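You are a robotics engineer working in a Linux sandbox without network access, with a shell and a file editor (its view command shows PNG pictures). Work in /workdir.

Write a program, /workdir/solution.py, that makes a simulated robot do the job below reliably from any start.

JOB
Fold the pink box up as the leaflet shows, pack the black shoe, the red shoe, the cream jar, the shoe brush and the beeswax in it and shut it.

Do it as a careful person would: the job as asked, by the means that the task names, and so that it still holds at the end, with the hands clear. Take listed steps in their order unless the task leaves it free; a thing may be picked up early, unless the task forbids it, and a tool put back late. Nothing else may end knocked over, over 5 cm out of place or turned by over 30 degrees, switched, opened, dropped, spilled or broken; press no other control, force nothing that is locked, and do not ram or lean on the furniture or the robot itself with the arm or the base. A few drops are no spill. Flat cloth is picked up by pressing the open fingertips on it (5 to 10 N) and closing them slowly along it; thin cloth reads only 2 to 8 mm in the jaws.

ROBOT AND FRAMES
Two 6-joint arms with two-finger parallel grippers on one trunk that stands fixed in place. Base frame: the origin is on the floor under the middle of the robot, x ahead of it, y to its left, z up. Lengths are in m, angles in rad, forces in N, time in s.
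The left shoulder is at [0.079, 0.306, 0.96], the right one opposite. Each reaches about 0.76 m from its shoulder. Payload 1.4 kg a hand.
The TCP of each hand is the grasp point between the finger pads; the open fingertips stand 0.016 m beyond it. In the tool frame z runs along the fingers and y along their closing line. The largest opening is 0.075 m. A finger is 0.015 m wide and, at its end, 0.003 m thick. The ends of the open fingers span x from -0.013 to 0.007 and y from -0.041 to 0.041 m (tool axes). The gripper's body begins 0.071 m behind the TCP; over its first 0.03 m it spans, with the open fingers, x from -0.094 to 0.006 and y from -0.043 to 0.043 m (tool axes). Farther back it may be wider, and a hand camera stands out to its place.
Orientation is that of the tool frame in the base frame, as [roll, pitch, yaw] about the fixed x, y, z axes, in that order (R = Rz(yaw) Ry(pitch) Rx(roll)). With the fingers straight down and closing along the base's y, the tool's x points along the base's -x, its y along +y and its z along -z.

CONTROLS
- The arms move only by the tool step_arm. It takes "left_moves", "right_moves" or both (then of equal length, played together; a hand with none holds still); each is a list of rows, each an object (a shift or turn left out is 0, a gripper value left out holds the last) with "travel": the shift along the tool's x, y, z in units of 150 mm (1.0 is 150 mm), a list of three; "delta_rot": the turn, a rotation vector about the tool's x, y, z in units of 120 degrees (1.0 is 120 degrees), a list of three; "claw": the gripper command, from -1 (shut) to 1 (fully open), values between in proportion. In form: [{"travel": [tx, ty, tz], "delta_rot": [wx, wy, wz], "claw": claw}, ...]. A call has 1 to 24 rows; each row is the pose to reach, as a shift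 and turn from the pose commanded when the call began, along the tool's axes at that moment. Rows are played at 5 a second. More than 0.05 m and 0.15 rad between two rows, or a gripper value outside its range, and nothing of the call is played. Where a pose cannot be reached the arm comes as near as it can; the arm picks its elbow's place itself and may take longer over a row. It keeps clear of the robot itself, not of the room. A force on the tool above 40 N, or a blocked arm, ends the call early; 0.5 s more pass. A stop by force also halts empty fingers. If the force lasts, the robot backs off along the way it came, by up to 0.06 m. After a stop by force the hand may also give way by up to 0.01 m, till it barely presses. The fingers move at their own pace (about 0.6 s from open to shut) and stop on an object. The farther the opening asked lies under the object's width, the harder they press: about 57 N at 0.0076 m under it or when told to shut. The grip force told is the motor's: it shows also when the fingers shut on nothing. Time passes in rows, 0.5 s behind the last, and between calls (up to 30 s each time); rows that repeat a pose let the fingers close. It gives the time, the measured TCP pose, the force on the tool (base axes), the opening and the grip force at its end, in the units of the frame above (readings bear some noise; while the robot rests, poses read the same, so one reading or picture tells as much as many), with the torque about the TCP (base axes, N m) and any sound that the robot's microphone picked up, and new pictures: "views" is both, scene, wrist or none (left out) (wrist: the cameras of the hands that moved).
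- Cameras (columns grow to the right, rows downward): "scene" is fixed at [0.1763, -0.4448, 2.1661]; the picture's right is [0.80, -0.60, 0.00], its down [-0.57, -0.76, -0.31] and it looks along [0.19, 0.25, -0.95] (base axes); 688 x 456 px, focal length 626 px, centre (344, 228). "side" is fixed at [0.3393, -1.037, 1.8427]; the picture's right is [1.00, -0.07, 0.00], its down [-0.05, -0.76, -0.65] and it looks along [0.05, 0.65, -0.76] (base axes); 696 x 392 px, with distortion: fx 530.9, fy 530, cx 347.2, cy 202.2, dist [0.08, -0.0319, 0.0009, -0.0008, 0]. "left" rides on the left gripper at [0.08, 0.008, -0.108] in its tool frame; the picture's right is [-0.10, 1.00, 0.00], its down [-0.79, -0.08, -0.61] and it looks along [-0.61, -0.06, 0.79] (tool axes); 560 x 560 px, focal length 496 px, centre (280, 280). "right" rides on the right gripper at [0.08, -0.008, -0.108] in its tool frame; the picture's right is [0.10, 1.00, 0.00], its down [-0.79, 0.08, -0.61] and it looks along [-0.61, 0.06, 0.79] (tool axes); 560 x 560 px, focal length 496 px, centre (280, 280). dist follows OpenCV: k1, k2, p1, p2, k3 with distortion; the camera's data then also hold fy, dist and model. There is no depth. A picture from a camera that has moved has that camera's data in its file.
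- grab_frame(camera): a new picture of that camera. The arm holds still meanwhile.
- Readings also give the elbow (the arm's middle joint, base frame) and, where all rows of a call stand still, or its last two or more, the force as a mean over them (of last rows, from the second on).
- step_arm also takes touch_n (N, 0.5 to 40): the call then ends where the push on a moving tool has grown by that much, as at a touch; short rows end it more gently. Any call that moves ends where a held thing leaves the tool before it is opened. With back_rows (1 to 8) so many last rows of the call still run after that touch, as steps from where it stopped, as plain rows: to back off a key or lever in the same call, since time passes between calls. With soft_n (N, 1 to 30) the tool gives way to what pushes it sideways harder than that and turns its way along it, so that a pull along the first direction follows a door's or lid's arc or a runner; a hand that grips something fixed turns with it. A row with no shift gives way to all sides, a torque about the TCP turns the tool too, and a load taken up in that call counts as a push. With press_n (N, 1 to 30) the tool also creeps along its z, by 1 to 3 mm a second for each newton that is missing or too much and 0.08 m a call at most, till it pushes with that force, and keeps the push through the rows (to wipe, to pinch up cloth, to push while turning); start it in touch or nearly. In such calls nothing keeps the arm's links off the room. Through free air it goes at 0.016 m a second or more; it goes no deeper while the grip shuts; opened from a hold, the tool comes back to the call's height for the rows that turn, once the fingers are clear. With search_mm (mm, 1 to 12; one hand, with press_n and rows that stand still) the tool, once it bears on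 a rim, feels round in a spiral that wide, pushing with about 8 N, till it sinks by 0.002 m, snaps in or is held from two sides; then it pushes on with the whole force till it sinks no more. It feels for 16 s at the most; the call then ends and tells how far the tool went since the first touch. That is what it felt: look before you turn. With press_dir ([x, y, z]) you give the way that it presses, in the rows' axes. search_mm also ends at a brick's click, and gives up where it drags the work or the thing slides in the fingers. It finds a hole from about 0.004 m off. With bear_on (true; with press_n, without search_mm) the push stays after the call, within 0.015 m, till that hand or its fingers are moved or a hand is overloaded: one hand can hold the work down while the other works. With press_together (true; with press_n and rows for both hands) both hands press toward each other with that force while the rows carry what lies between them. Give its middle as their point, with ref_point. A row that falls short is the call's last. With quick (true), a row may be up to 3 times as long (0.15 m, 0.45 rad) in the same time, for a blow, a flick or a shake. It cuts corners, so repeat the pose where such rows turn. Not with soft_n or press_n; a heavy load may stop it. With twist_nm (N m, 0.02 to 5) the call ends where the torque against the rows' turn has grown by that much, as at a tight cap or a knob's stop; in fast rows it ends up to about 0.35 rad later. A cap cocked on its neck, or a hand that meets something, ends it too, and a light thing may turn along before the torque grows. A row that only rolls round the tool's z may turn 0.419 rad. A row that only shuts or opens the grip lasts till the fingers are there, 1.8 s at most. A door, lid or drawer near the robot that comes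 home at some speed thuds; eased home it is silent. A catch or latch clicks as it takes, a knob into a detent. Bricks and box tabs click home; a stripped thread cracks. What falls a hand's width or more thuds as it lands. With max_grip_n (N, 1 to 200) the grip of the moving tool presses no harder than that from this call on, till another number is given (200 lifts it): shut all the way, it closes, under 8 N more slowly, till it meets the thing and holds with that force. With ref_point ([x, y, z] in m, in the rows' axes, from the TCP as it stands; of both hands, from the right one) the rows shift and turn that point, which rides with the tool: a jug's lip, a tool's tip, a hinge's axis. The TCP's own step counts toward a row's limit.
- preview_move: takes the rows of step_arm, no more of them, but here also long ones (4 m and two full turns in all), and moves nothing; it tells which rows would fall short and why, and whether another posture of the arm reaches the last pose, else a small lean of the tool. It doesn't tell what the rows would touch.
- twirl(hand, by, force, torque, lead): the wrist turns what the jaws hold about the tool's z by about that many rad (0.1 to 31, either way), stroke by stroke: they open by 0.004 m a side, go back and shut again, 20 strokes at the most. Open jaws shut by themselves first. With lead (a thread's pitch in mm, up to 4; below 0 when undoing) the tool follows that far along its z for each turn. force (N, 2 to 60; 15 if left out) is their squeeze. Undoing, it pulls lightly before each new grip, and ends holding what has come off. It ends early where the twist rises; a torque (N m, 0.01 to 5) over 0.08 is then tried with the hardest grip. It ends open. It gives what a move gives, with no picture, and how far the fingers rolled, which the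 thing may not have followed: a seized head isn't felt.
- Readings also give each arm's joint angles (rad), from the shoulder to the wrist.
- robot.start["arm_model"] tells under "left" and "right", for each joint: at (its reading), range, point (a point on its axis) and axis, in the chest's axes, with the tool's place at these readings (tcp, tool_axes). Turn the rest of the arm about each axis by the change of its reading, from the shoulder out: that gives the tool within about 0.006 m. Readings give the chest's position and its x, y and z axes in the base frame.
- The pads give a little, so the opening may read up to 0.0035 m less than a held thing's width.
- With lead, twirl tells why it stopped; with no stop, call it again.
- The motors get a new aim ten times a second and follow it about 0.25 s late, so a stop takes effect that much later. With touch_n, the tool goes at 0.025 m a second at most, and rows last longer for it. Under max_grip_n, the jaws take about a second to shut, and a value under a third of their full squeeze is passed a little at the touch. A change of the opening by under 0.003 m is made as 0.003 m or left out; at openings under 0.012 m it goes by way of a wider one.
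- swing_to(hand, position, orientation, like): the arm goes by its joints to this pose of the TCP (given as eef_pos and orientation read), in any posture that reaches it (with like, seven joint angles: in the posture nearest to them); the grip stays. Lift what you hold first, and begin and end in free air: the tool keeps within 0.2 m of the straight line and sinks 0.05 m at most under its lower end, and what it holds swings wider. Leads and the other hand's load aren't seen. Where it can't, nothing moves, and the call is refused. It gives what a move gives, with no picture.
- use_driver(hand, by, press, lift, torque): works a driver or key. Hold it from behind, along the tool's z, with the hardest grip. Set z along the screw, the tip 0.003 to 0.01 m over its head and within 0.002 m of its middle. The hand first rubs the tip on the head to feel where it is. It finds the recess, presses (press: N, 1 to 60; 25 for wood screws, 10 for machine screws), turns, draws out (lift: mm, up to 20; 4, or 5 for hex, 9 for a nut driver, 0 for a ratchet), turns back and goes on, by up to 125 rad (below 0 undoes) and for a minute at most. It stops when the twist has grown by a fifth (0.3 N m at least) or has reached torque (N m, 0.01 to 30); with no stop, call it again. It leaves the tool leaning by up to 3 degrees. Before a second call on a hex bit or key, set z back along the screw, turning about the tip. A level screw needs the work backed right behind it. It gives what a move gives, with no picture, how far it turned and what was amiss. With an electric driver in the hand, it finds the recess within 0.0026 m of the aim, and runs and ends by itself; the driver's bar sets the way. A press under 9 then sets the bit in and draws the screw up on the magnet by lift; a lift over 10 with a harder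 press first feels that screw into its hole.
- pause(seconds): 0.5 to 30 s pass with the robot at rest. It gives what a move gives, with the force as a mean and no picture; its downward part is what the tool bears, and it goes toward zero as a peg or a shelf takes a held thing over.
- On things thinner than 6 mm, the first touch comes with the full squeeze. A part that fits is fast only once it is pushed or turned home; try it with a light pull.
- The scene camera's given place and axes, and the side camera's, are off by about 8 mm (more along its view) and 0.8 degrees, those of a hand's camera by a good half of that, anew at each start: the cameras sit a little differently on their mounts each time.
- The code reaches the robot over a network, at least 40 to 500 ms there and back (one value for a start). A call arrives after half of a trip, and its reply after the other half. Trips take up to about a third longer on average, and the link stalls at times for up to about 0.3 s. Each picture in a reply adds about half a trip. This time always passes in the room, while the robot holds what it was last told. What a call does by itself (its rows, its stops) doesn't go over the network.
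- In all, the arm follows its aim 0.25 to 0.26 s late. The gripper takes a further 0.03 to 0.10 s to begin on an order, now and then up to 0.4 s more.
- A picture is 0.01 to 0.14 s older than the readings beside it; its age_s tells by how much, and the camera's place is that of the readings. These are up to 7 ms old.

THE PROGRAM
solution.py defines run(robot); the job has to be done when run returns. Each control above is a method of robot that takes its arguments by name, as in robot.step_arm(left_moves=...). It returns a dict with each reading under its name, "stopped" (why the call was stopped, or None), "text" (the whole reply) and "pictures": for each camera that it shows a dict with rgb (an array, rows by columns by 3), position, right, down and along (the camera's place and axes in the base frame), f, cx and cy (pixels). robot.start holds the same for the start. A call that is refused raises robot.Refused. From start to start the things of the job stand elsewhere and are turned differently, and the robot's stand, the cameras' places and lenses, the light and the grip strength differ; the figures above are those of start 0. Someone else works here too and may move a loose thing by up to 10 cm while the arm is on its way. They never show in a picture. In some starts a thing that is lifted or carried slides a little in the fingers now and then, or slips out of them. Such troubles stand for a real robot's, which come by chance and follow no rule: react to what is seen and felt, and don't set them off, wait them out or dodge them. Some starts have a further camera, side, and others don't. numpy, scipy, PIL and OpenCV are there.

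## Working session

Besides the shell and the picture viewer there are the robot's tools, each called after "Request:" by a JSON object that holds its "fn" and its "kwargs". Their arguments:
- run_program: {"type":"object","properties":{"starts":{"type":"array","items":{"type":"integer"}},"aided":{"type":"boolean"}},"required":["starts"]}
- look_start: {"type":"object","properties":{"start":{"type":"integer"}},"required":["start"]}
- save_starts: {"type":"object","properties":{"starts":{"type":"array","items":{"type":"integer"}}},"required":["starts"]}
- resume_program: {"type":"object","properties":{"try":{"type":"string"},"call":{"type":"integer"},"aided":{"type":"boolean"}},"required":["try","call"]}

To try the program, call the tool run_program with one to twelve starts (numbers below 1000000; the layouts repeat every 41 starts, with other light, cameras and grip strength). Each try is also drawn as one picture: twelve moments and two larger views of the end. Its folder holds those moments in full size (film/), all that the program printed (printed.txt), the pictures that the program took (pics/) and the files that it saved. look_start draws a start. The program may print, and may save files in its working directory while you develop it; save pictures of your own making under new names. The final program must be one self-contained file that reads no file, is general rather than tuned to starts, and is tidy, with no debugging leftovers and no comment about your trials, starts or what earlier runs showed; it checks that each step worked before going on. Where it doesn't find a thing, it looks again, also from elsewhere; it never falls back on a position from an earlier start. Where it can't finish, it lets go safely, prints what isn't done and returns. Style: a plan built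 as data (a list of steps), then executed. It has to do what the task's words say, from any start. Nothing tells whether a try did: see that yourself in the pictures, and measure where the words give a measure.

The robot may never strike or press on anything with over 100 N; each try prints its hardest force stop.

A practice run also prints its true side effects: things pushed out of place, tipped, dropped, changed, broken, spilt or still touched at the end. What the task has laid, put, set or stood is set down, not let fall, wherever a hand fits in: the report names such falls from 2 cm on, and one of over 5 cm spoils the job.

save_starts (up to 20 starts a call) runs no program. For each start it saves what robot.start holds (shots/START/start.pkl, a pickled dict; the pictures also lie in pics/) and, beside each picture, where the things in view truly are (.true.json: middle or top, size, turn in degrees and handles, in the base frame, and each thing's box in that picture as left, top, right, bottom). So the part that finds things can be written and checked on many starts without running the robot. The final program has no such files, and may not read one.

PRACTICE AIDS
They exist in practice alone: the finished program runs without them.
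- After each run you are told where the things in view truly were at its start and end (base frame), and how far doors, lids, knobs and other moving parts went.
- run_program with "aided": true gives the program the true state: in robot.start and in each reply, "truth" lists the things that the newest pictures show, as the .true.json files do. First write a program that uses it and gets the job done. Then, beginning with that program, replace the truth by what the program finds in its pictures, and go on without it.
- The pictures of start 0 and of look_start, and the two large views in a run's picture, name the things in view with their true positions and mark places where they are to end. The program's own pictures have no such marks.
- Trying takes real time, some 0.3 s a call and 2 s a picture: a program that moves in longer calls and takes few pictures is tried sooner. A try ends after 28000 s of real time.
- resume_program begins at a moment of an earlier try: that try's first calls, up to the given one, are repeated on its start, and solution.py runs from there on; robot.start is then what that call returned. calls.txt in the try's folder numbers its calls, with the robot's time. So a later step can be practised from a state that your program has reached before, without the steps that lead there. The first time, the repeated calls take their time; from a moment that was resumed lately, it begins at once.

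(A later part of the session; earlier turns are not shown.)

```bash
cd /workdir && cat t_fit.py; cat vdev.py; cat src/d_see.py
```

```text
from vdev import *
def dbg(run,start,call,prep=None):
    v,W,d=V(run,start,call)
    W.set_box(W.box(),4,1.5)
    if prep: prep(W)
    keep={}
    f=W._fit
    def _fit(*a):
        r=f(*a); keep['r']=r; return r
    W._fit=_fit
    sh=W.see_box(v); st=keep['r'][0]; print(call,sh,st[:3],keep['r'][3],len(keep['r'][2]), st[41:47], W.state[41:47])
    W.state=st
    rims,spots,normals=W._outline(v,st,5)
    off,found=find_edges(v.pink,v.clear,spots,normals,2,0.3)
    k=4; im=cv2.resize(v.raw,None,fx=k,fy=k,interpolation=cv2.INTER_CUBIC); im2=cv2.resize((np.clip(v.pink,0,1)*200*v.clear+55*v.clear).astype(np.uint8),None,fx=k,fy=k,interpolation=cv2.INTER_NEAREST); im2=np.dstack([im2]*3)
    clear=v.clear.astype(np.uint8); ex=sample(clear, spots + 4 * normals, 0, 0) * sample(clear, spots - 4 * normals, 0, 0)
    for s,o,fo,e in zip(spots,off,found,ex):
        for i in (im,im2): cv2.circle(i,tuple(((s+.5)*k).astype(int)),2,(0,255,0) if fo and abs(o)<1.3 else (255,0,0) if e else (0,0,255),-1)
    c=((spots.min(0)+spots.max(0))/2*k).astype(int); sl=np.s_[max(c[1]-440,0):c[1]+440,max(c[0]-460,0):c[0]+460]
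    return [im[sl],im2[sl]]
if __name__=='__main__':
    mont(dbg(*map(int,sys.argv[1].split(':'))),2)
import pickle,glob,json,sys,os
os.environ['OMP_NUM_THREADS']='1'
exec('\n'.join(l for f in sorted(glob.glob('/workdir/src/*.py')) for l in open(f).read().split('\n') if not l.endswith('#D')))
np.set_printoptions(precision=1,suppress=True,linewidth=200)
def start_view(n):
    s=pickle.load(open(f'shots/{n}/start.pkl','rb')); v=View('scene',s['pictures']['scene']); v.raw=s['pictures']['scene']['rgb']
    T={t['name']:t for t in json.load(open(f'shots/{n}/pics/000_scene.true.json'))['things']}
    return s,v,T
def saved_view(f):
    d=pickle.load(open(f,'rb')); rgb=d['rgb'] if 'rgb' in d else cv2.imdecode(d['png'],1)
    v=View(d['camera'],dict(f=d['focal'],cx=d['centre'][0],cy=d['centre'][1],right=(1,0,0),down=(0,1,0),along=(0,0,1),position=(0,0,0),rgb=rgb))
    v.mount,v.joints,v.gap,v.raw=d['mount'],d['joints'],d['gap'],rgb
    W=World(); W.state,W.covariance=d['state'].copy(),d['cov'].copy()
    return v,W,d
def V(run,start,call): return saved_view(f'runs/{run:03d}_start{start}/view_{call:04d}.pkl')
def mont(I,cols,name='v/a.png',size=None):
    I=[np.clip(i,0,255).astype(np.uint8) for i in I]; I=[i if i.ndim==3 else np.dstack([i]*3) for i in I]
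    size=size or I[0].shape[1::-1]; I=[cv2.resize(i,size,interpolation=cv2.INTER_AREA) if i.shape[1::-1]!=size else i for i in I]; I+=[I[0]*0]*(-len(I)%cols)
    cv2.imwrite(name,np.vstack([np.hstack(I[k:k+cols]) for k in range(0,len(I),cols)])[...,::-1])
def overlay(v,W,k=1):
    im=cv2.resize(v.raw,None,fx=k,fy=k,interpolation=cv2.INTER_CUBIC); tc=inverse(W.camera(v))
    for n,p in W.panels().items():
        pts=apply(tc@p,[(x,y,1.5) for x,y in PANELS[n][3]])
        if (pts[:,2]>20).all(): cv2.polylines(im,[np.round(((v.pixels(pts)+.5)*k-.5)*16).astype(np.int32)],True,(0,255,0),1,cv2.LINE_AA,4)
    return im
def crop(v,W,centre,half,k=3,im=None):
    c=v.pixels(apply(inverse(W.camera(v)),np.array(centre,float)))
    return cv2.resize(cv2.getRectSubPix(v.raw if im is None else im,(2*half,2*half),tuple(map(float,c))),None,fx=k,fy=k,interpolation=cv2.INTER_CUBIC)
def cal_view(n,Ws=[None]):
    if Ws[0] is None: Ws[0]=pickle.load(open('v/worlds.pkl','rb'))
    s,v,T=start_view(n); W=World(); W.state,W.covariance=Ws[0][n][0].copy(),Ws[0][n][1].copy(); return s,v,T,W
def true_pose(t,name):
    x,y,z=np.array(t['centre'])*1000; return shift(x,y,z-THINGS[name][2]/2)@rz(t['yaw']+(90 if 'shoe' in name[-4:] else 0))
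# ---------------------------------------------------------------- seeing

# One finger's outline as its hand camera sees it (tool axes, y counted from the pad).
FINGER = np.array([(-34.28, 0, -24), (-6.22, 0, 15.04), (6.55, 0, 15.04), (6.55, 2.73, 15.04),
                   (6.55, 7.46, -11.94), (6.55, 15.39, -31)])
FINGER_SAMPLES = ((0.05, 0.93, 14), (0.2, 0.8, 4), (0.35, 0.65, 3), (0.12, 0.85, 8), (0.12, 0.9, 10))


class View:
    """One picture, with what the robot read when it was taken."""

    def __init__(self, camera, picture, arm=None):
        self.camera, self.focal = camera, picture["f"]
        self.centre = np.array([picture["cx"], picture["cy"]], float)
        axes = Rotation.from_matrix(np.c_[picture["right"], picture["down"], picture["along"]]).as_matrix()
        self.mount = pose_of(axes, np.array(picture["position"]) * 1000)
        if arm:
            self.mount = inverse(arm.read_pose()) @ self.mount
            self.joints, self.gap = arm.bent_joints(), arm.gap()
        self.rgb = cv2.GaussianBlur(picture["rgb"].astype(np.float32), (0, 0), 0.8)
        red, green, blue = np.moveaxis(self.rgb, 2, 0)
        self.bright = self.rgb.max(2)
        self.redness, self.blueness = (red - green) / (red + green + 10), (blue - green) / (blue + green + 10)
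        lit = np.percentile(self.bright[:len(red) * 2 // 3], 70)
        self.clear = cv2.erode((self.bright > 0.45 * lit).astype(np.uint8), np.ones((5, 5))) > 0
        card = self.clear & (self.redness > 0.1) & (self.redness < 0.24) & (self.blueness > -0.05)
        self.card_redness = np.median(self.redness[card]) if card.sum() > 300 else 0.16
        self.pink = np.clip((self.redness - self.card_redness) / 0.16 + 1, -0.2, 1.2)
        self.clear &= (self.redness < self.card_redness + 0.14) & ((self.pink < 0.4) | (self.blueness > -0.08))

    def pixels(self, points):
        """Where points, given in the camera's frame, fall in the picture."""
        return points[..., :2] / np.maximum(points[..., 2:], 5) * self.focal + self.centre

    def hull(self, points):
        return cv2.convexHull(np.round(np.clip(self.pixels(points), -9000, 9000)).astype(np.int32))

    def card_votes(self):
        return cv2.GaussianBlur(np.where(self.clear, np.clip(2 * self.pink - 1, -1, 1), 0).astype(np.float32), (0, 0), 1.5)

    def tints(self):
        """Each pixel's redness, yellowness and brightness against the table's."""
        plain = self.clear & (abs(self.redness) < 0.06) & (abs(self.blueness + 0.03) < 0.06)
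        plain &= self.bright >= np.percentile(self.bright[plain], 40) if plain.any() else True
        rgb = self.rgb / (np.median(self.rgb[plain], 0) if plain.sum() > 500 else np.median(self.bright))
        red, green, blue = np.moveaxis(rgb, 2, 0)
        return np.dstack([(red - green) / (red + green + 0.05), (green - blue) / (green + blue + 0.05), rgb.max(2)])

    def unhidden(self):
        """For each pixel, 0 where the camera's own hand hides the table, and else 1."""
        hidden = np.zeros(self.bright.shape, np.uint8)
        if self.camera in HANDS:
            finger = np.r_[FINGER, [(-94, 0, -40), (-94, 24, -40), (6.6, 24, -40), (6.6, 24, -70)]] + (0, self.gap / 2, 0)
            for part in (finger, finger * (1, -1, 1), grid((-120, 8), (-70, 70), (-56, -70))):
                cv2.fillConvexPoly(hidden, self.hull(apply(inverse(self.mount), part)), 1)
        return 1 - ((cv2.dilate(hidden, np.ones((61, 61))) > 0) & (self.tints[..., 2] < 0.55)).astype(np.float32)

    @functools.lru_cache(8)
    def votes(self, colour):
        """For each pixel that shows the table, 1 where it has a colour and -1 where it has not."""
        low, high = np.array(colour, np.float32).T
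        return np.clip(np.minimum(self.tints - low, high - self.tints) / np.float32([0.02, 0.03, 0.1]), -1, 1).min(2) * self.unhidden


def sample(image, pixels, outside=0.0, order=1):
    return map_coordinates(image, [pixels[..., 1], pixels[..., 0]], order=order, cval=outside, output=np.float32)


def find_edges(image, usable, pixels, normals, reach, least):
    """Along each normal, the offset of the image's steepest fall, and whether there is one."""
    offsets = np.arange(-reach - 2, reach + 2.1, 0.5)
    spots = pixels[:, None] + normals[:, None] * offsets[:, None]
    values, good = sample(image, spots), sample(usable.astype(np.uint8), spots, order=0)
    fall = (values[:, :-6] - values[:, 6:]) * good[:, :-6] * good[:, 6:] * good[:, 3:-3]
    offsets = offsets[3:-3]
    best = np.clip((fall * (1 - 0.3 * abs(offsets) / reach)).argmax(1), 1, len(offsets) - 2)
    before, peak, after = (fall[np.arange(len(best)), best + i] for i in (-1, 0, 1))
    found = (peak > least) & (before > 0) & (after > 0) & (peak >= 0.95 * np.maximum(before, after))
    return offsets[best] + np.clip(0.25 * (before - after) / np.minimum(before - 2 * peak + after, -1e-6), -0.5, 0.5), found


class World:
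    """A Kalman filter over the box's place and creases, the arms' joint offsets and the cameras' mounts."""

    BOX = np.arange(3)
    ANGLE = {name: 3 + i for i, name in enumerate(HINGES)}
    OFFSETS = {"left": np.arange(17, 23), "right": np.arange(23, 29)}
    MOUNT = {"left": np.arange(29, 35), "right": np.arange(35, 41), "scene": np.arange(41, 47)}
    STAND = {"left": np.arange(47, 52), "right": np.arange(52, 57)}
    JITTER = np.arange(57, 63)
    JITTER_SPREAD = [0.7, 0.7, 0.7, 0.12, 0.12, 0.12]

    def __init__(self):
        joints, mount = [1.0, 1.0, 1.0, 3.0, 3.0, 3.0], [4.5, 4.5, 5.0, 0.35, 0.35, 0.35]
        spread = ([50, 50, 20] + [0.05] * len(HINGES) + joints * 2 + mount * 2 + [8, 8, 14, 0.8, 0.8, 0.8]
                  + [8, 5, 4, 0.5, 0.7] * 2 + self.JITTER_SPREAD)
        self.state, self.covariance = np.zeros(len(spread)), np.diag(np.square(spread))
        self.state[0] = 400.0

    def offsets(self, hand):
        return np.radians(self.state[self.OFFSETS[hand]])

    def stand(self, hand, state=None):
        """The small pose by which an arm as a whole stands off its nominal place."""
        return FOOT[hand] @ nudge(np.r_[(self.state if state is None else state)[self.STAND[hand]], 0]) @ inverse(FOOT[hand])

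    def box(self, state=None):
        return box_at(*(self.state if state is None else state)[self.BOX])

    def angle(self, name):
        return self.state[self.ANGLE[name]]

    def angles(self, state=None):
        return {name: (self.state if state is None else state)[i] for name, i in self.ANGLE.items()}

    def panels(self, state=None):
        return unfold(self.box(state), self.angles(state))

    def camera(self, view, state=None):
        state = self.state if state is None else state
        pose = view.mount @ nudge(state[self.MOUNT[view.camera]]) @ nudge(state[self.JITTER])
        if view.camera in HANDS:
            joints = view.joints + np.radians(state[self.OFFSETS[view.camera]])
            pose = self.stand(view.camera, state) @ forward(view.camera, joints) @ pose
        return pose

    def doubt_box(self, shift_by, turn_by):
        self.covariance[self.BOX, self.BOX] += np.square([shift_by, shift_by, turn_by])

    def set_angle(self, name, angle, spread):
        self._reset(self.ANGLE[name], angle, spread)

    def set_box(self, box, shift_by, turn_by):
        self.state[self.BOX] = place_of(box)
        self.doubt_box(shift_by, turn_by)

    def _reset(self, index, value, spread):
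        self.state[index] = value
        self.covariance[index, :] = self.covariance[:, index] = 0
        self.covariance[index, index] = np.square(spread)

    def _fit(self, state, active, measure, reaches):
        """Iterate edge search and a robust Gauss-Newton step; gives the state, its covariance and the last misses."""
        prior, state = np.linalg.inv(self.covariance), state.copy()
        for reach in reaches:
            offset, expected = measure(state, reach)
            misses, slopes = offset(state), np.zeros((0, len(state)))
            if len(misses) < 12:
                return self.state, self.covariance, misses, expected
            slopes = np.zeros((len(misses), len(state)))
            for i in active:
                moved = state.copy()
                moved[i] += 0.01
                slopes[:, i] = (offset(moved) - misses) / 0.01
            scale, step = max(0.7, reach / 5), np.zeros(len(state))
            for _ in range(6):
                weights = 1 / (1 + ((misses + slopes @ step) / scale) ** 2) / (2 * scale) ** 2
                information = prior + slopes.T @ (slopes * weights[:, None])
                step = -np.linalg.solve(information, slopes.T @ (weights * misses) + prior @ (state - self.state))
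            state += step
            misses = misses + slopes @ step
        return state, np.linalg.inv(information), misses, expected

    def _accept(self, state, covariance):
        self.state, self.covariance = state, covariance
        self._reset(self.JITTER, 0.0, self.JITTER_SPREAD)

    def see_fingers(self, view):
        """Calibrate a hand camera's mount from the outline of its own fingers."""
        points = np.concatenate([FINGER[i] + np.linspace(*shares)[:, None] * (FINGER[i + 1] - FINGER[i])
                                 for i, shares in enumerate(FINGER_SAMPLES)]) + (0, view.gap / 2, 0)
        along = np.concatenate([np.tile(unit(FINGER[i + 1] - FINGER[i]), (shares[2], 1))
                                for i, shares in enumerate(FINGER_SAMPLES)])
        points, along = np.r_[points, points * (1, -1, 1)], np.r_[along, -along * (1, -1, 1)]
        index = self.MOUNT[view.camera]

        def pixels(state, at):
            return view.pixels(apply(inverse(view.mount @ nudge(state[index])), at))

        def measure(state, reach):
            start = pixels(state, points)
            normals = unit(pixels(state, points + along) - start) @ [[0, -1], [1, 0]]
            offsets, found = find_edges(-view.bright, view.bright >= 0, start, normals, reach, 25)
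            edges = start + normals * offsets[:, None]
            return (lambda trial: ((pixels(trial, points) - edges) * normals).sum(1)[found]), len(points)

        state, covariance, misses, expected = self._fit(self.state, index, measure, (35, 25, 12, 8, 5, 3, 3))
        good = (abs(misses) < 0.8).sum() > 0.7 * expected
        if good:
            self._accept(state, covariance)
        return good

    def _outline(self, view, state, free):
        """The rim points that stand against the background: per panel, and all their pixels and outward normals."""
        to_camera = inverse(self.camera(view, state))
        poses = {name: to_camera @ pose for name, pose in self.panels(state).items()}
        covered = np.zeros(view.pink.shape, np.uint8)
        for name, pose in poses.items():
            cv2.fillConvexPoly(covered, view.hull(apply(pose, SLABS[name])), 1)
        rims, spots, normals = {}, [], []
        for name, pose in poses.items():
            points, along = RIMS[name]
            eye = inverse(pose)[:3, 3]
            across = unit(np.cross(along, points - eye))
            across *= np.sign((across * np.cross(along, (0, 0, 1))).sum(1))[:, None]
            points = points + np.sign(across[:, 2:]) * (0, 0, CARD / 2)
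            seen = apply(pose, points)
            spot = view.pixels(seen)
            normal = unit(view.pixels(apply(pose, points + along)) - spot) @ [[0, -1], [1, 0]]
            normal *= np.sign(((view.pixels(apply(pose, points + across)) - spot) * normal).sum(1))[:, None]
            keep = seen[:, 2] > 30
            for distance in (2, (2 + free) / 2, free):
                keep &= sample(covered, spot + normal * distance, 1, 0) == 0
            rims[name] = points[keep]
            spots.append(spot[keep])
            normals.append(normal[keep])
        return rims, np.concatenate(spots), np.concatenate(normals)

    def see_box(self, view, start=None, wider=(), least=0.6):
        """Fit the box's outline; gives the share of the outline in view that matches, and takes a good fit over."""
        reaches = wider + ((14, 8, 5, 3, 3) if view.camera in HANDS else (5, 4, 3, 2, 2))

        def measure(state, reach):
            rims, spots, normals = self._outline(view, state, reach + 3)
            offsets, found = find_edges(view.pink, view.clear, spots, normals, reach, 0.3)
            edges = spots + normals * offsets[:, None]

            def offset(trial):
                to_camera, poses = inverse(self.camera(view, trial)), self.panels(trial)
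                seen = np.concatenate([apply(to_camera @ poses[name], points) for name, points in rims.items()])
                return ((view.pixels(seen) - edges) * normals).sum(1)[found]

            clear = view.clear.astype(np.uint8)
            return offset, (sample(clear, spots + 4 * normals, 0, 0) * sample(clear, spots - 4 * normals, 0, 0)).sum()

        active = np.r_[self.BOX, self.loose_creases(0.1), self.OFFSETS.get(view.camera, []), self.STAND.get(view.camera, []),
                       self.MOUNT[view.camera], self.JITTER].astype(int)
        state, covariance, misses, expected = self._fit(self.state if start is None else start, active, measure, reaches)
        share = (abs(misses) < 1.3).sum() / max(expected, 30)
        if share > least:
            self._accept(state, covariance)
        return share

    def card_share(self, view, name):
        """The share of a panel's place in the picture that shows lit card."""
        covered = np.zeros(view.pink.shape, np.uint8)
        cv2.fillConvexPoly(covered, view.hull(apply(inverse(self.camera(view)) @ self.panels()[name], SLABS[name])), 1)
        return (view.card_votes[cv2.erode(covered, np.ones((7, 7))) > 0] > 0).mean()

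    def loose_creases(self, spread=8.0):
        return [i for i in self.ANGLE.values() if self.covariance[i, i] > spread ** 2]

    def search_angles(self, view):
        """Give the creases that are much in doubt the angles with which the box covers the picture's pink best."""
        loose, to_camera, state = self.loose_creases(), inverse(self.camera(view)), self.state.copy()

        def suits(angles):
            state[loose] = angles
            covered = np.zeros(view.pink.shape, np.uint8)
            for name, pose in self.panels(state).items():
                cv2.fillConvexPoly(covered, view.hull(apply(to_camera @ pose, SLABS[name])), 1)
            return view.card_votes[covered > 0].sum() - 4 * (np.square(angles - self.state[loose]) / self.covariance[loose, loose]).sum()

        if loose:
            self._reset(loose, max(grid(*[np.arange(0, 96, 3 * len(loose))] * len(loose)), key=suits), 5)

    def search_box(self, view, shift_by, turn_by, start=None, grain=8.0):
        """The state with the box at the place, within the given ranges, where its outline suits the picture best."""
        state = (self.state if start is None else start).copy()
        poses, box = self.panels(state), self.box(state)
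        camera = self.camera(view, state)
        wide = View.__new__(View)
        wide.focal, wide.centre, wide.pink = 300.0, np.array([450.0, 450.0]), np.zeros((900, 900))
        wide.camera, wide.mount, wide.joints = view.camera, view.mount, getattr(view, "joints", None)
        rims, spots, normals = self._outline(wide, state, 8)
        points = np.concatenate([apply(poses[name], rim) for name, rim in rims.items()])
        outward = np.c_[normals, np.zeros(len(normals))] @ camera[:3, :3].T
        points, outward = points[::3], outward[::3]
        probes = apply(inverse(box), np.concatenate([points + outward * grain * k for k in (-0.7, -2, 0.7, 2)]))
        signs = np.repeat([1, 1, -1, -1], len(points))
        steps = np.arange(-(shift_by // grain), shift_by // grain + 1) * grain
        shifts = np.array([(x, y, 0) for x in steps for y in steps])
        to_camera, best = inverse(camera), (-np.inf, None)
        for turn in np.arange(-(turn_by // (grain / 2)), turn_by // (grain / 2) + 1) * grain / 2:
            seen = apply(to_camera @ box @ rz(turn), probes) + (shifts @ to_camera[:3, :3].T)[:, None]
            scores = sample(view.card_votes, view.pixels(seen), order=0) @ signs
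            if scores.max() > best[0]:
                best = scores.max(), (*shifts[scores.argmax(), :2], turn)
        state[self.BOX] += best[1]
        return state
```

```bash
cd /workdir && cat > t_a.py <<'E'
from vdev import *
I=[]
for c in (914,937,973):
    v,W,d=V(109,205,c); print(W.state[:3],{k:round(a) for k,a in W.angles().items()}, d['truth']['pink box'])
    I+=[overlay(v,W)[::-1,::-1],(np.dstack([np.clip(v.pink,0,1)*255,v.clear*255,v.clear*0]))[::-1,::-1]]
mont(I[::2]+I[1::2],3)
E
python3 t_a.py
```

```text
[ 426.4 -149.   142.5] {'front wall': 90, 'wall top': 80, 'inner wall': 100, 'back wall': 90, 'lid': 62, 'lid flap': 71, 'left side': 94, 'left front ear': 94, 'left back ear': 94, 'left wing': 94, 'right side': 92, 'right front ear': 93, 'right back ear': 91, 'right wing': 95} {'name': 'pink box', 'centre': [0.433, -0.146, 0.741], 'size': [0.243, 0.138, 0.003], 'yaw': 142.0, 'tilt': 0, 'foot_top_z': [0.74, 0.743]}
[ 426.4 -149.   142.5] {'front wall': 90, 'wall top': 80, 'inner wall': 100, 'back wall': 90, 'lid': 62, 'lid flap': 71, 'left side': 94, 'left front ear': 94, 'left back ear': 94, 'left wing': 94, 'right side': 92, 'right front ear': 93, 'right back ear': 91, 'right wing': 95} {'name': 'pink box', 'centre': [0.435, -0.14, 0.741], 'size': [0.243, 0.138, 0.003], 'yaw': 143.0, 'tilt': 0, 'foot_top_z': [0.74, 0.743]}
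[ 426.4 -149.   142.5] {'front wall': 90, 'wall top': 80, 'inner wall': 100, 'back wall': 90, 'lid': 68, 'lid flap': 71, 'left side': 94, 'left front ear': 94, 'left back ear': 94, 'left wing': 94, 'right side': 92, 'right front ear': 93, 'right back ear': 91, 'right wing': 95} {'name': 'pink box', 'centre': [0.439, -0.132, 0.741], 'size': [0.243, 0.138, 0.003], 'yaw': 145.0, 'tilt': 0, 'foot_top_z': [0.74, 0.743]}
```

View /workdir/v/a.png

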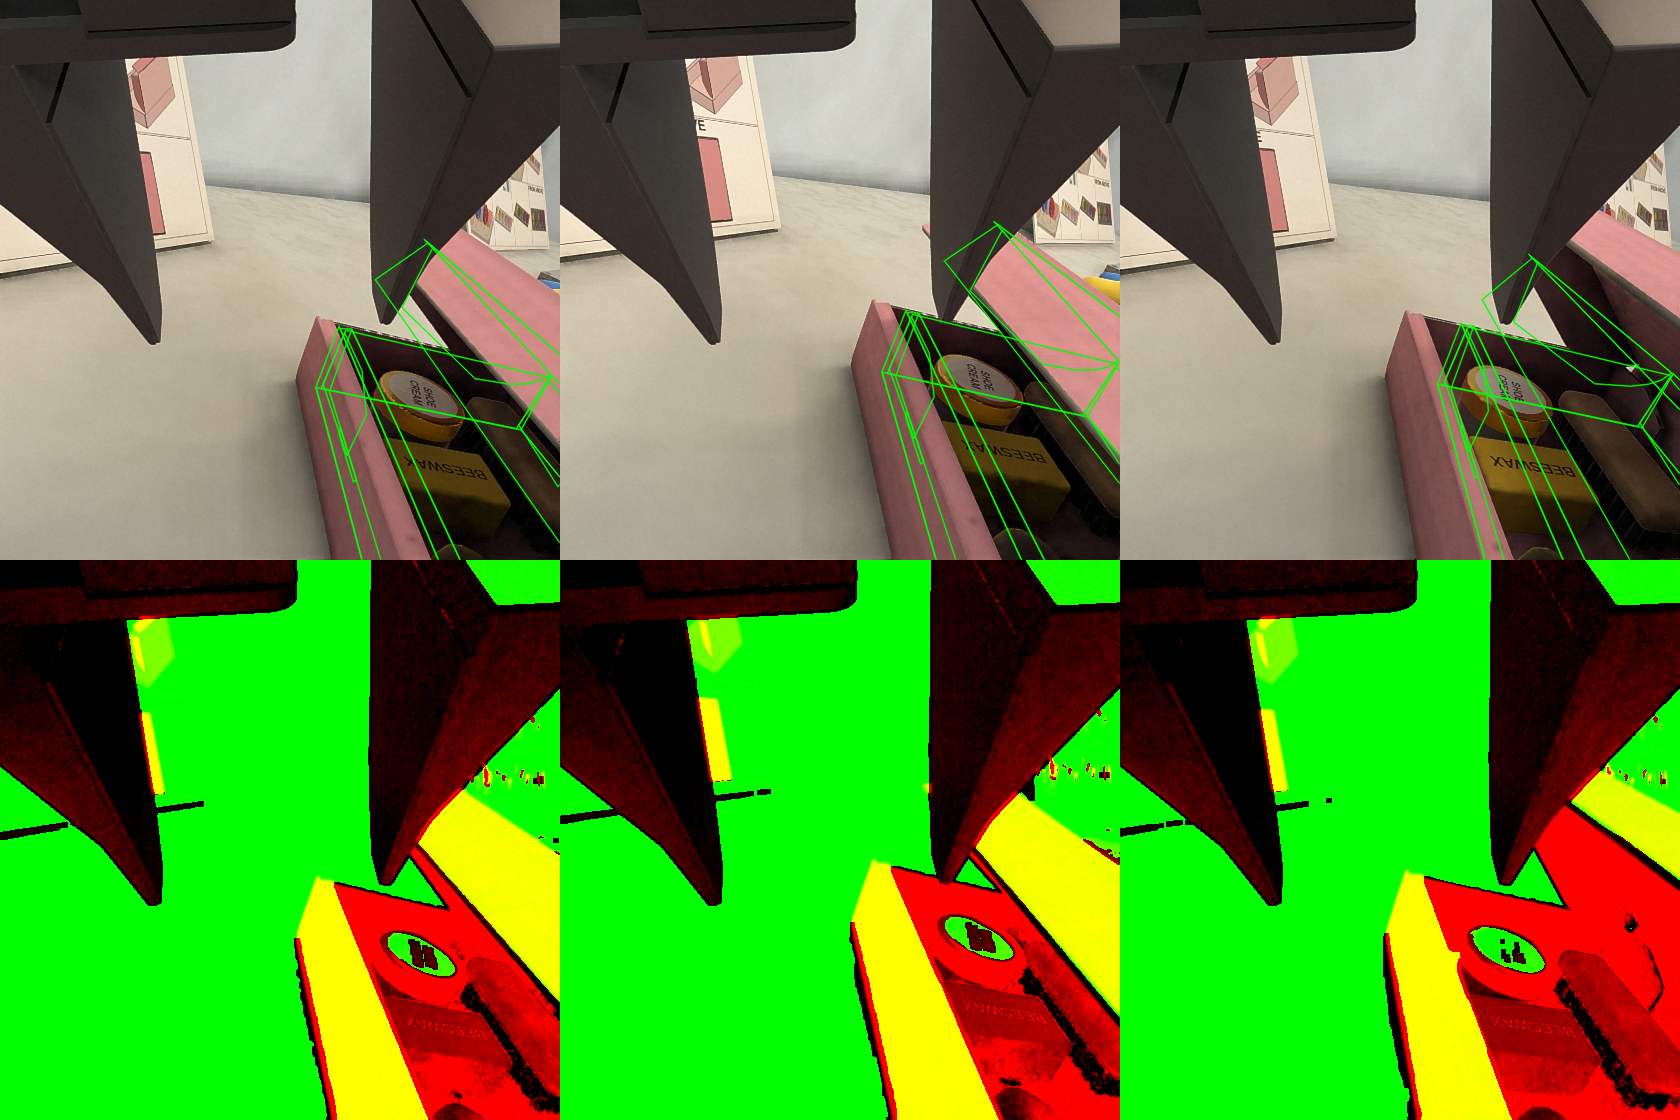

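```bash
cd /workdir && cat tk2.py lf.py; python3 tk2.py 109 108 2>&1 | cut -c1-220; python3 lf.py 109 | cut -c1-200
```

```text
import sys,re,glob
for run in sys.argv[1:]:
  for d in sorted(glob.glob(f'runs/{run}_start*' if ':' not in run else 'runs/%s_start%s'%tuple(run.split(':')))):
    L=open(d+'/log.txt').read().split('\n'); n=0; out=[]
    for i,l in enumerate(L):
        if 'lid felt' in l:
            n+=1
            if n==1:
                m=re.search(r'float64\(([-\d.]+)\), np.float64\(([-\d.]+)\)\) (.*)',l); b=re.search(r'BW(\d+) LID(\d+)',m[3])
                do=[x for x in L[:i] if x.startswith('== DO lid score')][-1]
                head='%s felt %.1f r%.0f seen %s %s'%(d[5:],float(m[1]),float(m[2]),180-int(b[1])-int(b[2]),do[do.index('Shoehorn')+9:])
        if n==1 and "('A'," in l:
            m=re.search(r"\('A', (\d+), '([-\d.]+) ([-\d.]+)'\).*P \[\s*([-\d.]+)\s+([-\d.]+)\s+([-\d.]+)\s*\]",l); B=L[i+1]
            b=re.search(r"tip \[\s*([-\d.]+)\s+([-\d.]+)\s*\] P \[\s*([-\d.]+)\s+([-\d.]+)\s+([-\d.]+)",B)
            g=lambda k: int((re.search(k+r'(-?\d+)',B) or [0,-99])[1])
            out.append((float(b[1]),'[%.0f/%d D%.1f x%.0f z%.0f p%.1f B%d F%d]'%(int(m[1])+float(m[2]),180-g('BW')-g('LID'),-float(m[6]),float(b[1]),float(b[2]),-float(b[3]),g('BW'),g('FLAP'))))
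        if n==1 and "('out'" in l: res=re.search(r"'out', ([\w.]+)",l)[1]
    if n:
        out=[o for i,(x,o) in enumerate(out) if not (x>30 and out[i+1][0]>30)]
        print(head,res,'tries',n,'\n   ',' '.join(out))
import glob,re,sys
for run in sys.argv[1:]:
  for d in sorted(glob.glob(f'runs/{run}_start*')):
    L=open(d+'/log.txt').read().split('\n')
    for i,l in enumerate(L):
        if 'lid felt' in l:
            felt=re.findall(r'float64\(([-\d.]+)',l); g=lambda k,s:(re.findall(r' %s(-?\d+)'%k,s) or ['nan'])[0]
            prev=[x for x in L[:i] if ' miss ' in x and ' LID' in x][-1]; see=[x.split()[-1] for x in L[i-3:i] if 'see ' in x]
            print(d[5:], 'felt %.1f r%.0f'%tuple(map(float,felt)), 'seen', 180-float(g('BW',l))-float(g('LID',l)), 'F',g('FLAP',l), 'true', 180-float(g('BW',prev))-float(g('LID',prev)), 'BW',g('BW',prev),'F',g('FLAP',prev), see, L[i-1].strip()[:50]); break
109_start205 felt 28.3 r47 seen 28 l{sense-1, along0, pitch-30} False tries 4 
    [25/31 D7.1 x53 z50 p-0.2 B91 F67] [23/29 D6.6 x7 z55 p0.6 B91 F70] [24/30 D8.4 x2 z52 p2.8 B91 F82] [24/30 D9.7 x-8 z49 p3.1 B91 F100] [25/29 D12.1 x-13 z48 p3.5 B91 F110] [25/29 D13.8 x-13 z48 p3.5 B91 F110] [25/29
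109_start216 felt 27.5 r42 seen 27 l{sense-1, along0, pitch-30} False tries 4 
    [24/23 D4.3 x53 z51 p-0.1 B91 F68] [24/23 D4.6 x2 z54 p0.2 B91 F68] [24/24 D6.2 x-3 z51 p2.1 B91 F79] [25/24 D7.7 x-8 z49 p3.5 B91 F88] [26/24 D10.3 x-15 z46 p3.5 B91 F102] [26/25 D12.3 x-16 z46 p3.4 B91 F103] [26/24
109_start217 felt 23.9 r45 seen 24 l{sense-1, along0, pitch0} True tries 1 
    [24/23 D2.6 x53 z45 p-0.4 B91 F68] [24/23 D3.0 x2 z57 p-0.2 B91 F70] [24/24 D4.0 x-4 z54 p2.1 B91 F82] [24/24 D5.4 x-10 z52 p2.5 B91 F96] [24/24 D7.1 x-15 z50 p2.9 B91 F104] [24/24 D8.4 x-15 z50 p2.9 B91 F105] [24/24
109_start221 felt 27.5 r44 seen 28 r{sense1, along0, pitch-10} True tries 1 
    [25/25 D5.0 x53 z49 p-0.0 B91 F66] [23/23 D4.1 x2 z56 p-0.0 B91 F67] [24/23 D5.7 x-2 z54 p2.6 B91 F75] [24/24 D7.3 x-9 z50 p3.0 B91 F90] [24/23 D9.5 x-14 z48 p3.4 B91 F99] [24/23 D10.9 x-14 z47 p3.4 B91 F99] [25/23 D
109_start225 felt 26.1 r42 seen 26 l{sense-1, along0, pitch-30} True tries 1 
    [24/24 D4.2 x53 z50 p0.2 B91 F67] [23/23 D4.1 x3 z57 p0.4 B91 F68] [23/24 D5.1 x-4 z55 p2.2 B90 F80] [24/24 D6.4 x-10 z52 p3.1 B91 F92] [24/24 D8.1 x-14 z50 p3.7 B91 F100] [24/24 D9.3 x-14 z50 p3.6 B91 F100] [24/24 D
109_start229 felt 27.6 r44 seen 28 r{sense1, along0, pitch0} True tries 1 
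    [25/25 D4.4 x54 z46 p-0.1 B91 F67] [24/23 D4.5 x3 z57 p0.3 B91 F67] [24/24 D5.8 x-3 z54 p2.4 B90 F79] [24/25 D6.7 x-9 z51 p2.6 B90 F92] [24/24 D8.3 x-13 z49 p3.4 B91 F100] [24/24 D9.5 x-13 z49 p3.3 B91 F100] [24/24 D
109_start233 felt 25.1 r43 seen 25 l{sense-1, along0, pitch-10} True tries 1 
    [23/22 D3.8 x52 z49 p0.0 B91 F67] [23/22 D3.7 x3 z58 p0.3 B91 F68] [23/23 D5.0 x-4 z54 p2.5 B91 F80] [23/23 D6.2 x-10 z52 p3.3 B91 F92] [24/24 D8.1 x-17 z48 p3.0 B90 F105] [24/23 D9.2 x-17 z48 p3.0 B91 F105] [24/23 D
108_start127 felt 20.5 r41 seen 19 l{sense-1, along0, pitch-10} True tries 1 
    [24/23 D0.6 x52 z58 p-0.1 B91 F66] [24/24 D0.9 x4 z63 p-0.1 B91 F67] [24/24 D2.3 x-5 z57 p2.1 B91 F84] [24/24 D3.2 x-12 z53 p2.8 B91 F100] [23/24 D4.0 x-18 z50 p2.8 B90 F111] [20/21 D4.9 x-19 z43 p2.7 B90 F113] [17/1
108_start128 felt 24.4 r44 seen 24 l{sense-1, along0, pitch-20} True tries 1 
    [24/23 D3.8 x53 z58 p0.0 B91 F68] [24/22 D4.3 x4 z61 p-0.2 B91 F69] [23/22 D5.5 x-3 z57 p2.5 B91 F83] [23/22 D6.0 x-13 z50 p2.2 B90 F101] [23/22 D6.7 x-17 z50 p2.8 B90 F109] [19/18 D7.1 x-17 z41 p2.7 B90 F111] [16/14
108_start132 felt 23.0 r44 seen 22 r{sense1, along0, pitch-20} True tries 1 
    [23/21 D2.7 x52 z60 p0.1 B91 F68] [23/22 D3.1 x5 z65 p0.7 B90 F68] [23/21 D4.1 x-4 z59 p2.3 B91 F86] [22/21 D4.0 x-12 z53 p2.6 B90 F102] [22/21 D4.4 x-17 z51 p3.1 B90 F110] [18/17 D4.7 x-17 z44 p3.1 B90 F112] [16/14 
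108_start135 felt 22.4 r45 seen 21 r{sense1, along0, pitch-20} False tries 4 
    [23/21 D2.9 x53 z59 p0.1 B91 F68] [23/21 D3.2 x2 z67 p0.2 B91 F69] [20/20 D2.6 x-6 z62 p2.4 B90 F82] [20/20 D1.5 x-6 z62 p2.4 B90 F82] [20/19 D0.4 x-6 z62 p2.4 B90 F82] [22/20 D-0.1 x-9 z63 p1.8 B87 F82] [22/19 D-0.3
108_start137 felt 24.9 r42 seen 22 l{sense-1, along0, pitch-20} True tries 1 
    [24/20 D3.8 x52 z59 p-0.2 B91 F67] [24/20 D4.0 x3 z66 p0.1 B91 F67] [20/16 D3.3 x-6 z61 p2.1 B89 F81] [20/16 D2.0 x-7 z61 p2.0 B88 F81] [19/16 D0.4 x-7 z61 p1.9 B88 F81] [24/19 D-0.5 x-8 z62 p1.7 B85 F81] [23/18 D0.3
108_start139 felt 25.6 r42 seen 23 r{sense1, along0, pitch-10} False tries 4 
    [23/20 D4.4 x52 z58 p-0.1 B91 F68] [22/19 D4.3 x3 z64 p-0.1 B91 F68] [20/17 D4.1 x-6 z59 p1.8 B90 F80] [19/17 D2.4 x-6 z59 p1.8 B90 F80] [19/17 D1.2 x-6 z59 p1.8 B90 F80] [21/18 D-0.1 x-8 z59 p1.4 B87 F80] [25/18 D-0
108_start140 felt 23.8 r44 seen 24 l{sense-1, along0, pitch0} True tries 1 
    [24/24 D3.7 x54 z55 p0.1 B91 F68] [23/24 D3.8 x4 z67 p0.7 B90 F68] [23/24 D4.8 x-4 z60 p2.7 B90 F86] [23/24 D5.2 x-13 z56 p3.0 B90 F102] [22/23 D5.7 x-17 z54 p3.6 B90 F111] [19/19 D6.6 x-18 z46 p3.1 B90 F112] [16/16 
108_start142 felt 23.3 r43 seen 21 l{sense-1, along0, pitch-30} True tries 1 
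    [23/21 D3.4 x54 z60 p0.3 B91 F66] [22/20 D3.2 x6 z62 p0.6 B91 F66] [22/21 D4.2 x-6 z54 p1.4 B90 F90] [22/21 D4.4 x-13 z52 p2.6 B90 F101] [22/20 D4.5 x-17 z50 p3.2 B91 F109] [19/17 D5.2 x-17 z44 p3.3 B91 F110] [16/14 
108_start185 felt 24.0 r47 seen 22 l{sense-1, along0, pitch-10} True tries 1 
    [23/20 D2.9 x52 z58 p0.0 B91 F69] [22/19 D2.8 x1 z65 p-0.1 B91 F69] [21/18 D2.5 x-7 z60 p1.9 B90 F85] [20/18 D1.6 x-7 z60 p1.9 B90 F85] [21/18 D0.5 x-7 z60 p1.8 B90 F85] [22/19 D-0.2 x-7 z60 p1.8 B89 F85] [22/19 D-0.
108_start201 felt 24.5 r45 seen 23 r{sense1, along0, pitch0} True tries 1 
    [24/23 D3.5 x53 z56 p0.4 B91 F67] [24/24 D4.0 x5 z67 p1.1 B90 F69] [23/24 D5.2 x-4 z59 p2.0 B90 F89] [22/22 D5.2 x-11 z53 p2.2 B90 F102] [21/22 D5.3 x-16 z52 p3.2 B90 F112] [18/17 D5.3 x-16 z45 p3.2 B91 F113] [16/15 
109_start205 felt 28.3 r47 seen 28.0 F 71 true 35.0 BW 91 F 67 ['0.00', '0.18'] see 914 left 0.18
109_start216 felt 27.5 r42 seen 27.0 F 67 true 27.0 BW 91 F 68 ['0.98'] see 873 left 0.98
109_start217 felt 23.9 r45 seen 24.0 F 70 true 23.0 BW 91 F 68 ['0.73'] see 783 left 0.73
109_start221 felt 27.5 r44 seen 28.0 F 68 true 27.0 BW 91 F 66 ['0.93'] see 806 right 0.93
109_start225 felt 26.1 r42 seen 26.0 F 73 true 26.0 BW 91 F 67 ['0.92'] see 754 left 0.92
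109_start229 felt 27.6 r44 seen 28.0 F 71 true 27.0 BW 91 F 67 ['0.93'] see 1202 right 0.93
109_start233 felt 25.1 r43 seen 25.0 F 68 true 25.0 BW 91 F 67 ['0.98'] see 802 left 0.98
```

```bash
cd /workdir && python3 tk2.py 109:216 109:217 109:229 | cut -c1-900; grep -v "CHECKPOINT" runs/109_start216/log.txt | awk '/STAGE 9/{f=1} f' | grep -A200 "lid felt" | grep "lid felt\|'out'\|home\|eased\|covers\|see " | sed -E 's/\b(S[LR]|[FB][LR]|FW)(8[3-9]|9[012]) ?//g; s/ +/ /g; s/np.float64//g' | cut -c1-200
```

```text
109_start216 felt 27.5 r42 seen 27 l{sense-1, along0, pitch-30} False tries 4 
    [24/23 D4.3 x53 z51 p-0.1 B91 F68] [24/23 D4.6 x2 z54 p0.2 B91 F68] [24/24 D6.2 x-3 z51 p2.1 B91 F79] [25/24 D7.7 x-8 z49 p3.5 B91 F88] [26/24 D10.3 x-15 z46 p3.5 B91 F102] [26/25 D12.3 x-16 z46 p3.4 B91 F103] [26/24 D14.4 x-16 z46 p3.5 B91 F103] [26/24 D16.3 x-15 z44 p3.4 B91 F104] [26/23 D18.3 x-15 z44 p3.4 B91 F104] [18/15 D18.2 x-14 z31 p3.4 B91 F105] [18/14 D20.2 x-14 z31 p3.4 B91 F106] [18/14 D20.3 x-13 z30 p3.4 B91 F106] [18/14 D20.3 x-13 z30 p3.4 B91 F106] [18/14 D20.3 x-13 z30 p3.4 B91 F106] [17/14 D20.2 x-13 z30 p3.4 B91 F106]
109_start217 felt 23.9 r45 seen 24 l{sense-1, along0, pitch0} True tries 1 
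    [24/23 D2.6 x53 z45 p-0.4 B91 F68] [24/23 D3.0 x2 z57 p-0.2 B91 F70] [24/24 D4.0 x-4 z54 p2.1 B91 F82] [24/24 D5.4 x-10 z52 p2.5 B91 F96] [24/24 D7.1 x-15 z50 p2.9 B91 F104] [24/24 D8.4 x-15 z50 p2.9 B91 F105] [24/24 D9.6 x-15 z50 p2.9 B91 F105] [24/24 D10.9 x-15 z50 p2.9 B91 F105] [24/24 D12.3 x-15 z49 p2.9 B91 F105] [21/20 D13.8 x-15 z41 p2.2 B91 F107] [21/20 D15.3 x-15 z41 p2.3 B91 F107] [20/19 D16.2 x-14 z40 p2.3 B91 F106] [8/8 D13.3 x-11 z34 p2.8 B91 F106] [8/7 D15.2 x-10 z35 p2.5 B91 F106]
109_start229 felt 27.6 r44 seen 28 r{sense1, along0, pitch0} True tries 1 
    [25/25 D4.4 x54 z46 p-0.1 B91 F67] [24/23 D4.5 x3 z57 p0.3 B91 F67] [24/24 D5.8 x-3 z54 p2.4 B90 F79] [24/25 D6.7 x-9 z51 p2.6 B90 F92] [24/24 D8.3 x-13 z49 p3.4 B91 F100] [24/24 D9.5 x-13 z49 p3.3 B91 F100] [24/24 D10.8 x-13 z49 p3.3 B91 F100] [24/24 D12.1 x-13 z49 p3.3 B91 F100] [24/24 D13.5 x-13 z49 p3.3 B91 F100] [20/20 D14.9 x-14 z40 p1.9 B91 F103] [17/17 D16.6 x-12 z35 p2.0 B91 F102] [18/17 D18.4 x-12 z35 p2.0 B91 F102] [7/7 D15.3 x-12 z35 p2.0 B90 F106] [7/7 D17.1 x-11 z34 p1.3 B90 F106]
 lid felt ((27.54896785875505), (42.29349644263906)) mis 0.7 FL96 FR93 WT80 IW100 BW90 LID63 WL97 WR92 FLAP67 435 -129 z741 yaw143 t0
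 895 ('out', False) miss [ -4.1 3.9 -11.8] P [ -1.4 -0.5 -10.3] g49.8/0 WT79 IW100 BW87 LID96 WR87 FLAP84
 see 899 left 0.30
 see 899 left 0.24
 lid felt ((19.563947262923513), (38.54704827430726)) mis 0.7 FL96 FR93 WT80 IW100 BW90 LID71 WL97 WR92 FLAP67 436 -124 z741 yaw144 t0
 910 ('out', False) miss [ 1.5 6.6 -1. ] P [-0.8 -1. 1.1] g49.8/0 WT79 IW100 BW87 LID96 WR87 FLAP84
 see 914 left 0.30
 see 914 left 0.68
 lid felt ((20.148651949918506), (28.206803152373034)) mis 5.0 FL96 FR93 WT80 IW100 BW88 LID88 WL97 WR92 FLAP67 436 -124 z741 yaw144 t0
 928 ('out', False) miss [-0. 6.6 -0.9] P [-0.1 -0.5 0.4] g49.8/0 WT79 IW100 BW87 LID96 WR87 FLAP84
 see 933 left 0.29
 see 933 left 0.67
 lid felt ((19.044031577278673), (21.833563799232238)) mis 5.0 FL96 FR93 WT80 IW100 BW88 LID89 WL97 WR92 FLAP67 436 -124 z741 yaw144 t0
 944 ('out', False) miss [-1.5 5.3 -2.8] P [ 0. -0.4 0.3] g49.8/0 WT79 IW100 BW87 LID96 WR87 FLAP84
 see 951 scene 0.88
 lid covers 1.00
 see 952 scene 0.90
```

```bash
cd /workdir && cat > t_a.py <<'E'
from vdev import *
import re
# how far the box slides between the pinch and the look at the lid (truth), and what the look finds
for d in sorted(glob.glob('runs/10[6-9]_start*')):
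    L=open(d+'/log.txt').read().split('\n')
    for i,l in enumerate(L):
        if 'lid felt' in l:
            sv=[x for x in L[:i] if x.startswith('  survey')][-1]
            a=re.search(r'\| (-?\d+) (-?\d+) z\d+ yaw(-?\d+)',sv); b=re.search(r'(-?\d+) (-?\d+) z\d+ yaw(-?\d+)',l)
            a,b=np.array(a.groups(),float),np.array(b.groups(),float)
            dd=(rz(-a[2])@np.r_[b[:2]-a[:2],0,0])[:2]
            do=[x for x in L[:i] if x.startswith('== DO lid score')][-1]
            h=[x for x in L[:i] if ' hooked ' in x or ' 36 miss' in x or ' 29 miss' in x][-3:]
            print(d[5:],dd,b[2]-a[2],a,[x.split()[-1] for x in L[i-3:i] if 'see ' in x],do[do.index('Shoehorn')+9:], [re.search(r'P \[.*?\]',x)[0] for x in h]); break
E
python3 t_a.py | cut -c1-220
```

```text
106_start104 [-0.2 -3.6] 0.0 [ 433. -120.  149.] ['0.87'] l{sense-1, along0, pitch-20} ['P [ 0.1  0.5 -4.5]', 'P [ 0.2  0.7 -2.3]']
106_start109 [ 0. -1.] 0.0 [336.   2.   0.] ['0.91'] r{sense1, along0, pitch0} ['P [ 0.  -0.7 -2.4]', 'P [-0.4 -0.6 -4.5]', 'P [-0.4 -0.3 -2.3]']
106_start116 [ 0.9 -0.5] 0.0 [399.  78.  31.] ['0.98'] r{sense1, along0, pitch-10} ['P [ 0.3 -0.1 -2.9]', 'P [ 0.5 -0.1 -1.9]']
106_start120 [-0.8 -0.6] 0.0 [ 429. -134.  142.] ['0.94'] l{sense-1, along0, pitch-30} ['P [ 0.3  0.6 -4.6]', 'P [ 0.1  0.5 -1.9]']
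106_start83 [-0.2 -1.4] 0.0 [436. -97. 143.] ['0.91'] l{sense-1, along0, pitch-30} ['P [ 0.3  0.7 -4.3]', 'P [ 0.2  0.5 -2.3]']
106_start85 [-1.4 -5.5] 0.0 [ 424. -138.  149.] ['0.91'] l{sense-1, along0, pitch-20} ['P [ 0.3  0.4 -4.8]', 'P [ 0.5  0.2 -2.7]']
106_start97 [ 0. -1.] -1.0 [301. -17.   0.] ['0.79'] r{sense1, along0, pitch0} ['P [ 0.2 -0.8 -3.5]', 'P [ 0.2 -0.2 -1.7]']
107_start125 [0. 0.] 0.0 [ 408. -110.  149.] ['0.84'] l{sense-1, along0, pitch-20} ['P [ 0.1  0.5 -4.8]', 'P [-0.3  0.3 -1.8]']
107_start127 [-0.6  3.1] 0.0 [399. -77. 150.] ['0.80'] l{sense-1, along0, pitch-10} ['P [-0.1 -0.1 -3.8]', 'P [ 0.5  1.6 -0.9]']
107_start129 [ 0.2 -1.4] 0.0 [421. 165.  38.] ['0.87'] r{sense1, along0, pitch-30} ['P [ 0.  -0.4 -4.8]', 'P [-0.  -0.5 -2.1]']
107_start130 [-0.5  0.9] 0.0 [395. -91. 150.] ['0.87'] l{sense-1, along0, pitch-10} ['P [-0.   0.4 -4.5]', 'P [-0.2  0.2 -1.9]']
107_start131 [0. 0.] 0.0 [417.  76.  30.] ['0.92'] r{sense1, along0, pitch-20} ['P [ 0.6 -0.6 -4.4]', 'P [ 0.4 -0.7 -1.6]']
107_start133 [-0.5  0.9] 1.0 [424. -82. 149.] ['0.97'] l{sense-1, along0, pitch-20} ['P [ 0.4  0.6 -4.7]', 'P [ 0.1  0.2 -2. ]']
107_start136 [-55.  12.] 60.0 [429. -19.  90.] ['0.94'] l{sense-1, along0, pitch-20} ['P [ 0.6  0.9 -4.2]', 'P [ 0.3  0.8 -2.1]']
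107_start144 [100.9  25.2] -307.0 [425. -89. 128.] ['0.35', '0.40'] l{sense-1, along0, pitch0} ['P [-0.2  0.9 -4.5]', 'P [-0.1  0.4 -1.8]']
108_start127 [0. 0.] 0.0 [399. -80. 150.] ['0.93'] l{sense-1, along0, pitch-10} ['P [-0.2  0.3 -4.2]', 'P [ 0.1  0.6 -1. ]']
108_start128 [0. 0.] 0.0 [ 435. -117.  149.] ['0.84'] l{sense-1, along0, pitch-20} ['P [ 0.6  0.7 -4.8]', 'P [ 0.3  0.3 -2.2]']
108_start132 [0. 0.] 0.0 [408.  91.  30.] ['0.91'] r{sense1, along0, pitch-20} ['P [ 0.  -0.9 -4.1]', 'P [-0.2 -0.6 -1.9]']
108_start135 [ 0.4 -1.4] 0.0 [392. 113.  30.] ['0.91'] r{sense1, along0, pitch-20} ['P [-0.2 -0.4 -3. ]', 'P [ 0.1 -0.8 -2.2]']
108_start137 [-0.4 -1.4] 0.0 [392. -69. 151.] ['1.00'] l{sense-1, along0, pitch-20} ['P [ 0.2  0.7 -4.2]', 'P [-0.  -0.  -1.8]']
108_start139 [73.6 33.3] -67.0 [433.   9.  97.] ['0.82'] r{sense1, along0, pitch-10} ['P [ 0.2 -0.3 -4.7]', 'P [-0.1 -0.3 -2. ]']
108_start140 [-0.1  1. ] 0.0 [335. -10. 172.] ['0.97'] l{sense-1, along0, pitch0} ['P [-0.1  0.8 -4.3]', 'P [-0.4  0.6 -1.9]']
108_start142 [-0.2 -1.4] 0.0 [ 452. -144.  143.] ['0.87'] l{sense-1, along0, pitch-30} ['P [ 0.3  0.6 -3.2]', 'P [ 0.4  0.6 -1.8]']
108_start185 [-0.9 -0.5] 0.0 [392. -74. 150.] ['0.88'] l{sense-1, along0, pitch-10} ['P [ 0.3  0.2 -3.3]', 'P [ 0.4  0.8 -1.9]']
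108_start201 [0. 0.] -1.0 [302. -17.   1.] ['0.82'] r{sense1, along0, pitch0} ['P [-0.6 -0.6 -3.5]', 'P [-0.3 -0.8 -2. ]']
109_start205 [ -1.4 -11.2] 0.0 [ 425. -154.  142.] ['0.00', '0.18'] l{sense-1, along0, pitch-30} ['P [ 0.2  0.4 -4.4]', 'P [-0.3 -0.4 -2. ]', 'P [ 1.   1.3 -4.8]']
109_start216 [0. 0.] 0.0 [ 435. -129.  143.] ['0.98'] l{sense-1, along0, pitch-30} ['P [ 0.2  0.4 -3.9]', 'P [ 0.   0.3 -1.7]', 'P [ 1.   1.7 -4.5]']
109_start217 [0. 0.] 0.0 [ 299.   44. -180.] ['0.73'] l{sense-1, along0, pitch0} ['P [-0.5  0.9 -4. ]', 'P [-0.5  0.6 -2. ]', 'P [-0.1  1.9 -4.2]']
109_start221 [ 0.9 -0.5] 1.0 [389.  77.  30.] ['0.93'] r{sense1, along0, pitch-10} ['P [ 0.2 -0.1 -4.6]', 'P [ 0.1 -0.5 -2.5]', 'P [ 0.5 -1.2 -4.2]']
109_start225 [0. 0.] 0.0 [434. -98. 143.] ['0.92'] l{sense-1, along0, pitch-30} ['P [ 0.4  0.3 -4.4]', 'P [ 0.4  0.3 -2.3]', 'P [ 0.6  1.4 -4. ]']
109_start229 [0. 0.] 0.0 [322. -49.   0.] ['0.93'] r{sense1, along0, pitch0} ['P [ 0.  -0.9 -3.6]', 'P [-0.  -0.7 -2. ]', 'P [-0.4 -2.1 -4. ]']
109_start233 [-0.9 -0.5] 0.0 [404. -78. 149.] ['0.98'] l{sense-1, along0, pitch-10} ['P [ 0.4  0.6 -4.9]', 'P [ 0.4  0.2 -2.3]', 'P [ 0.8  1.7 -3.8]']
```

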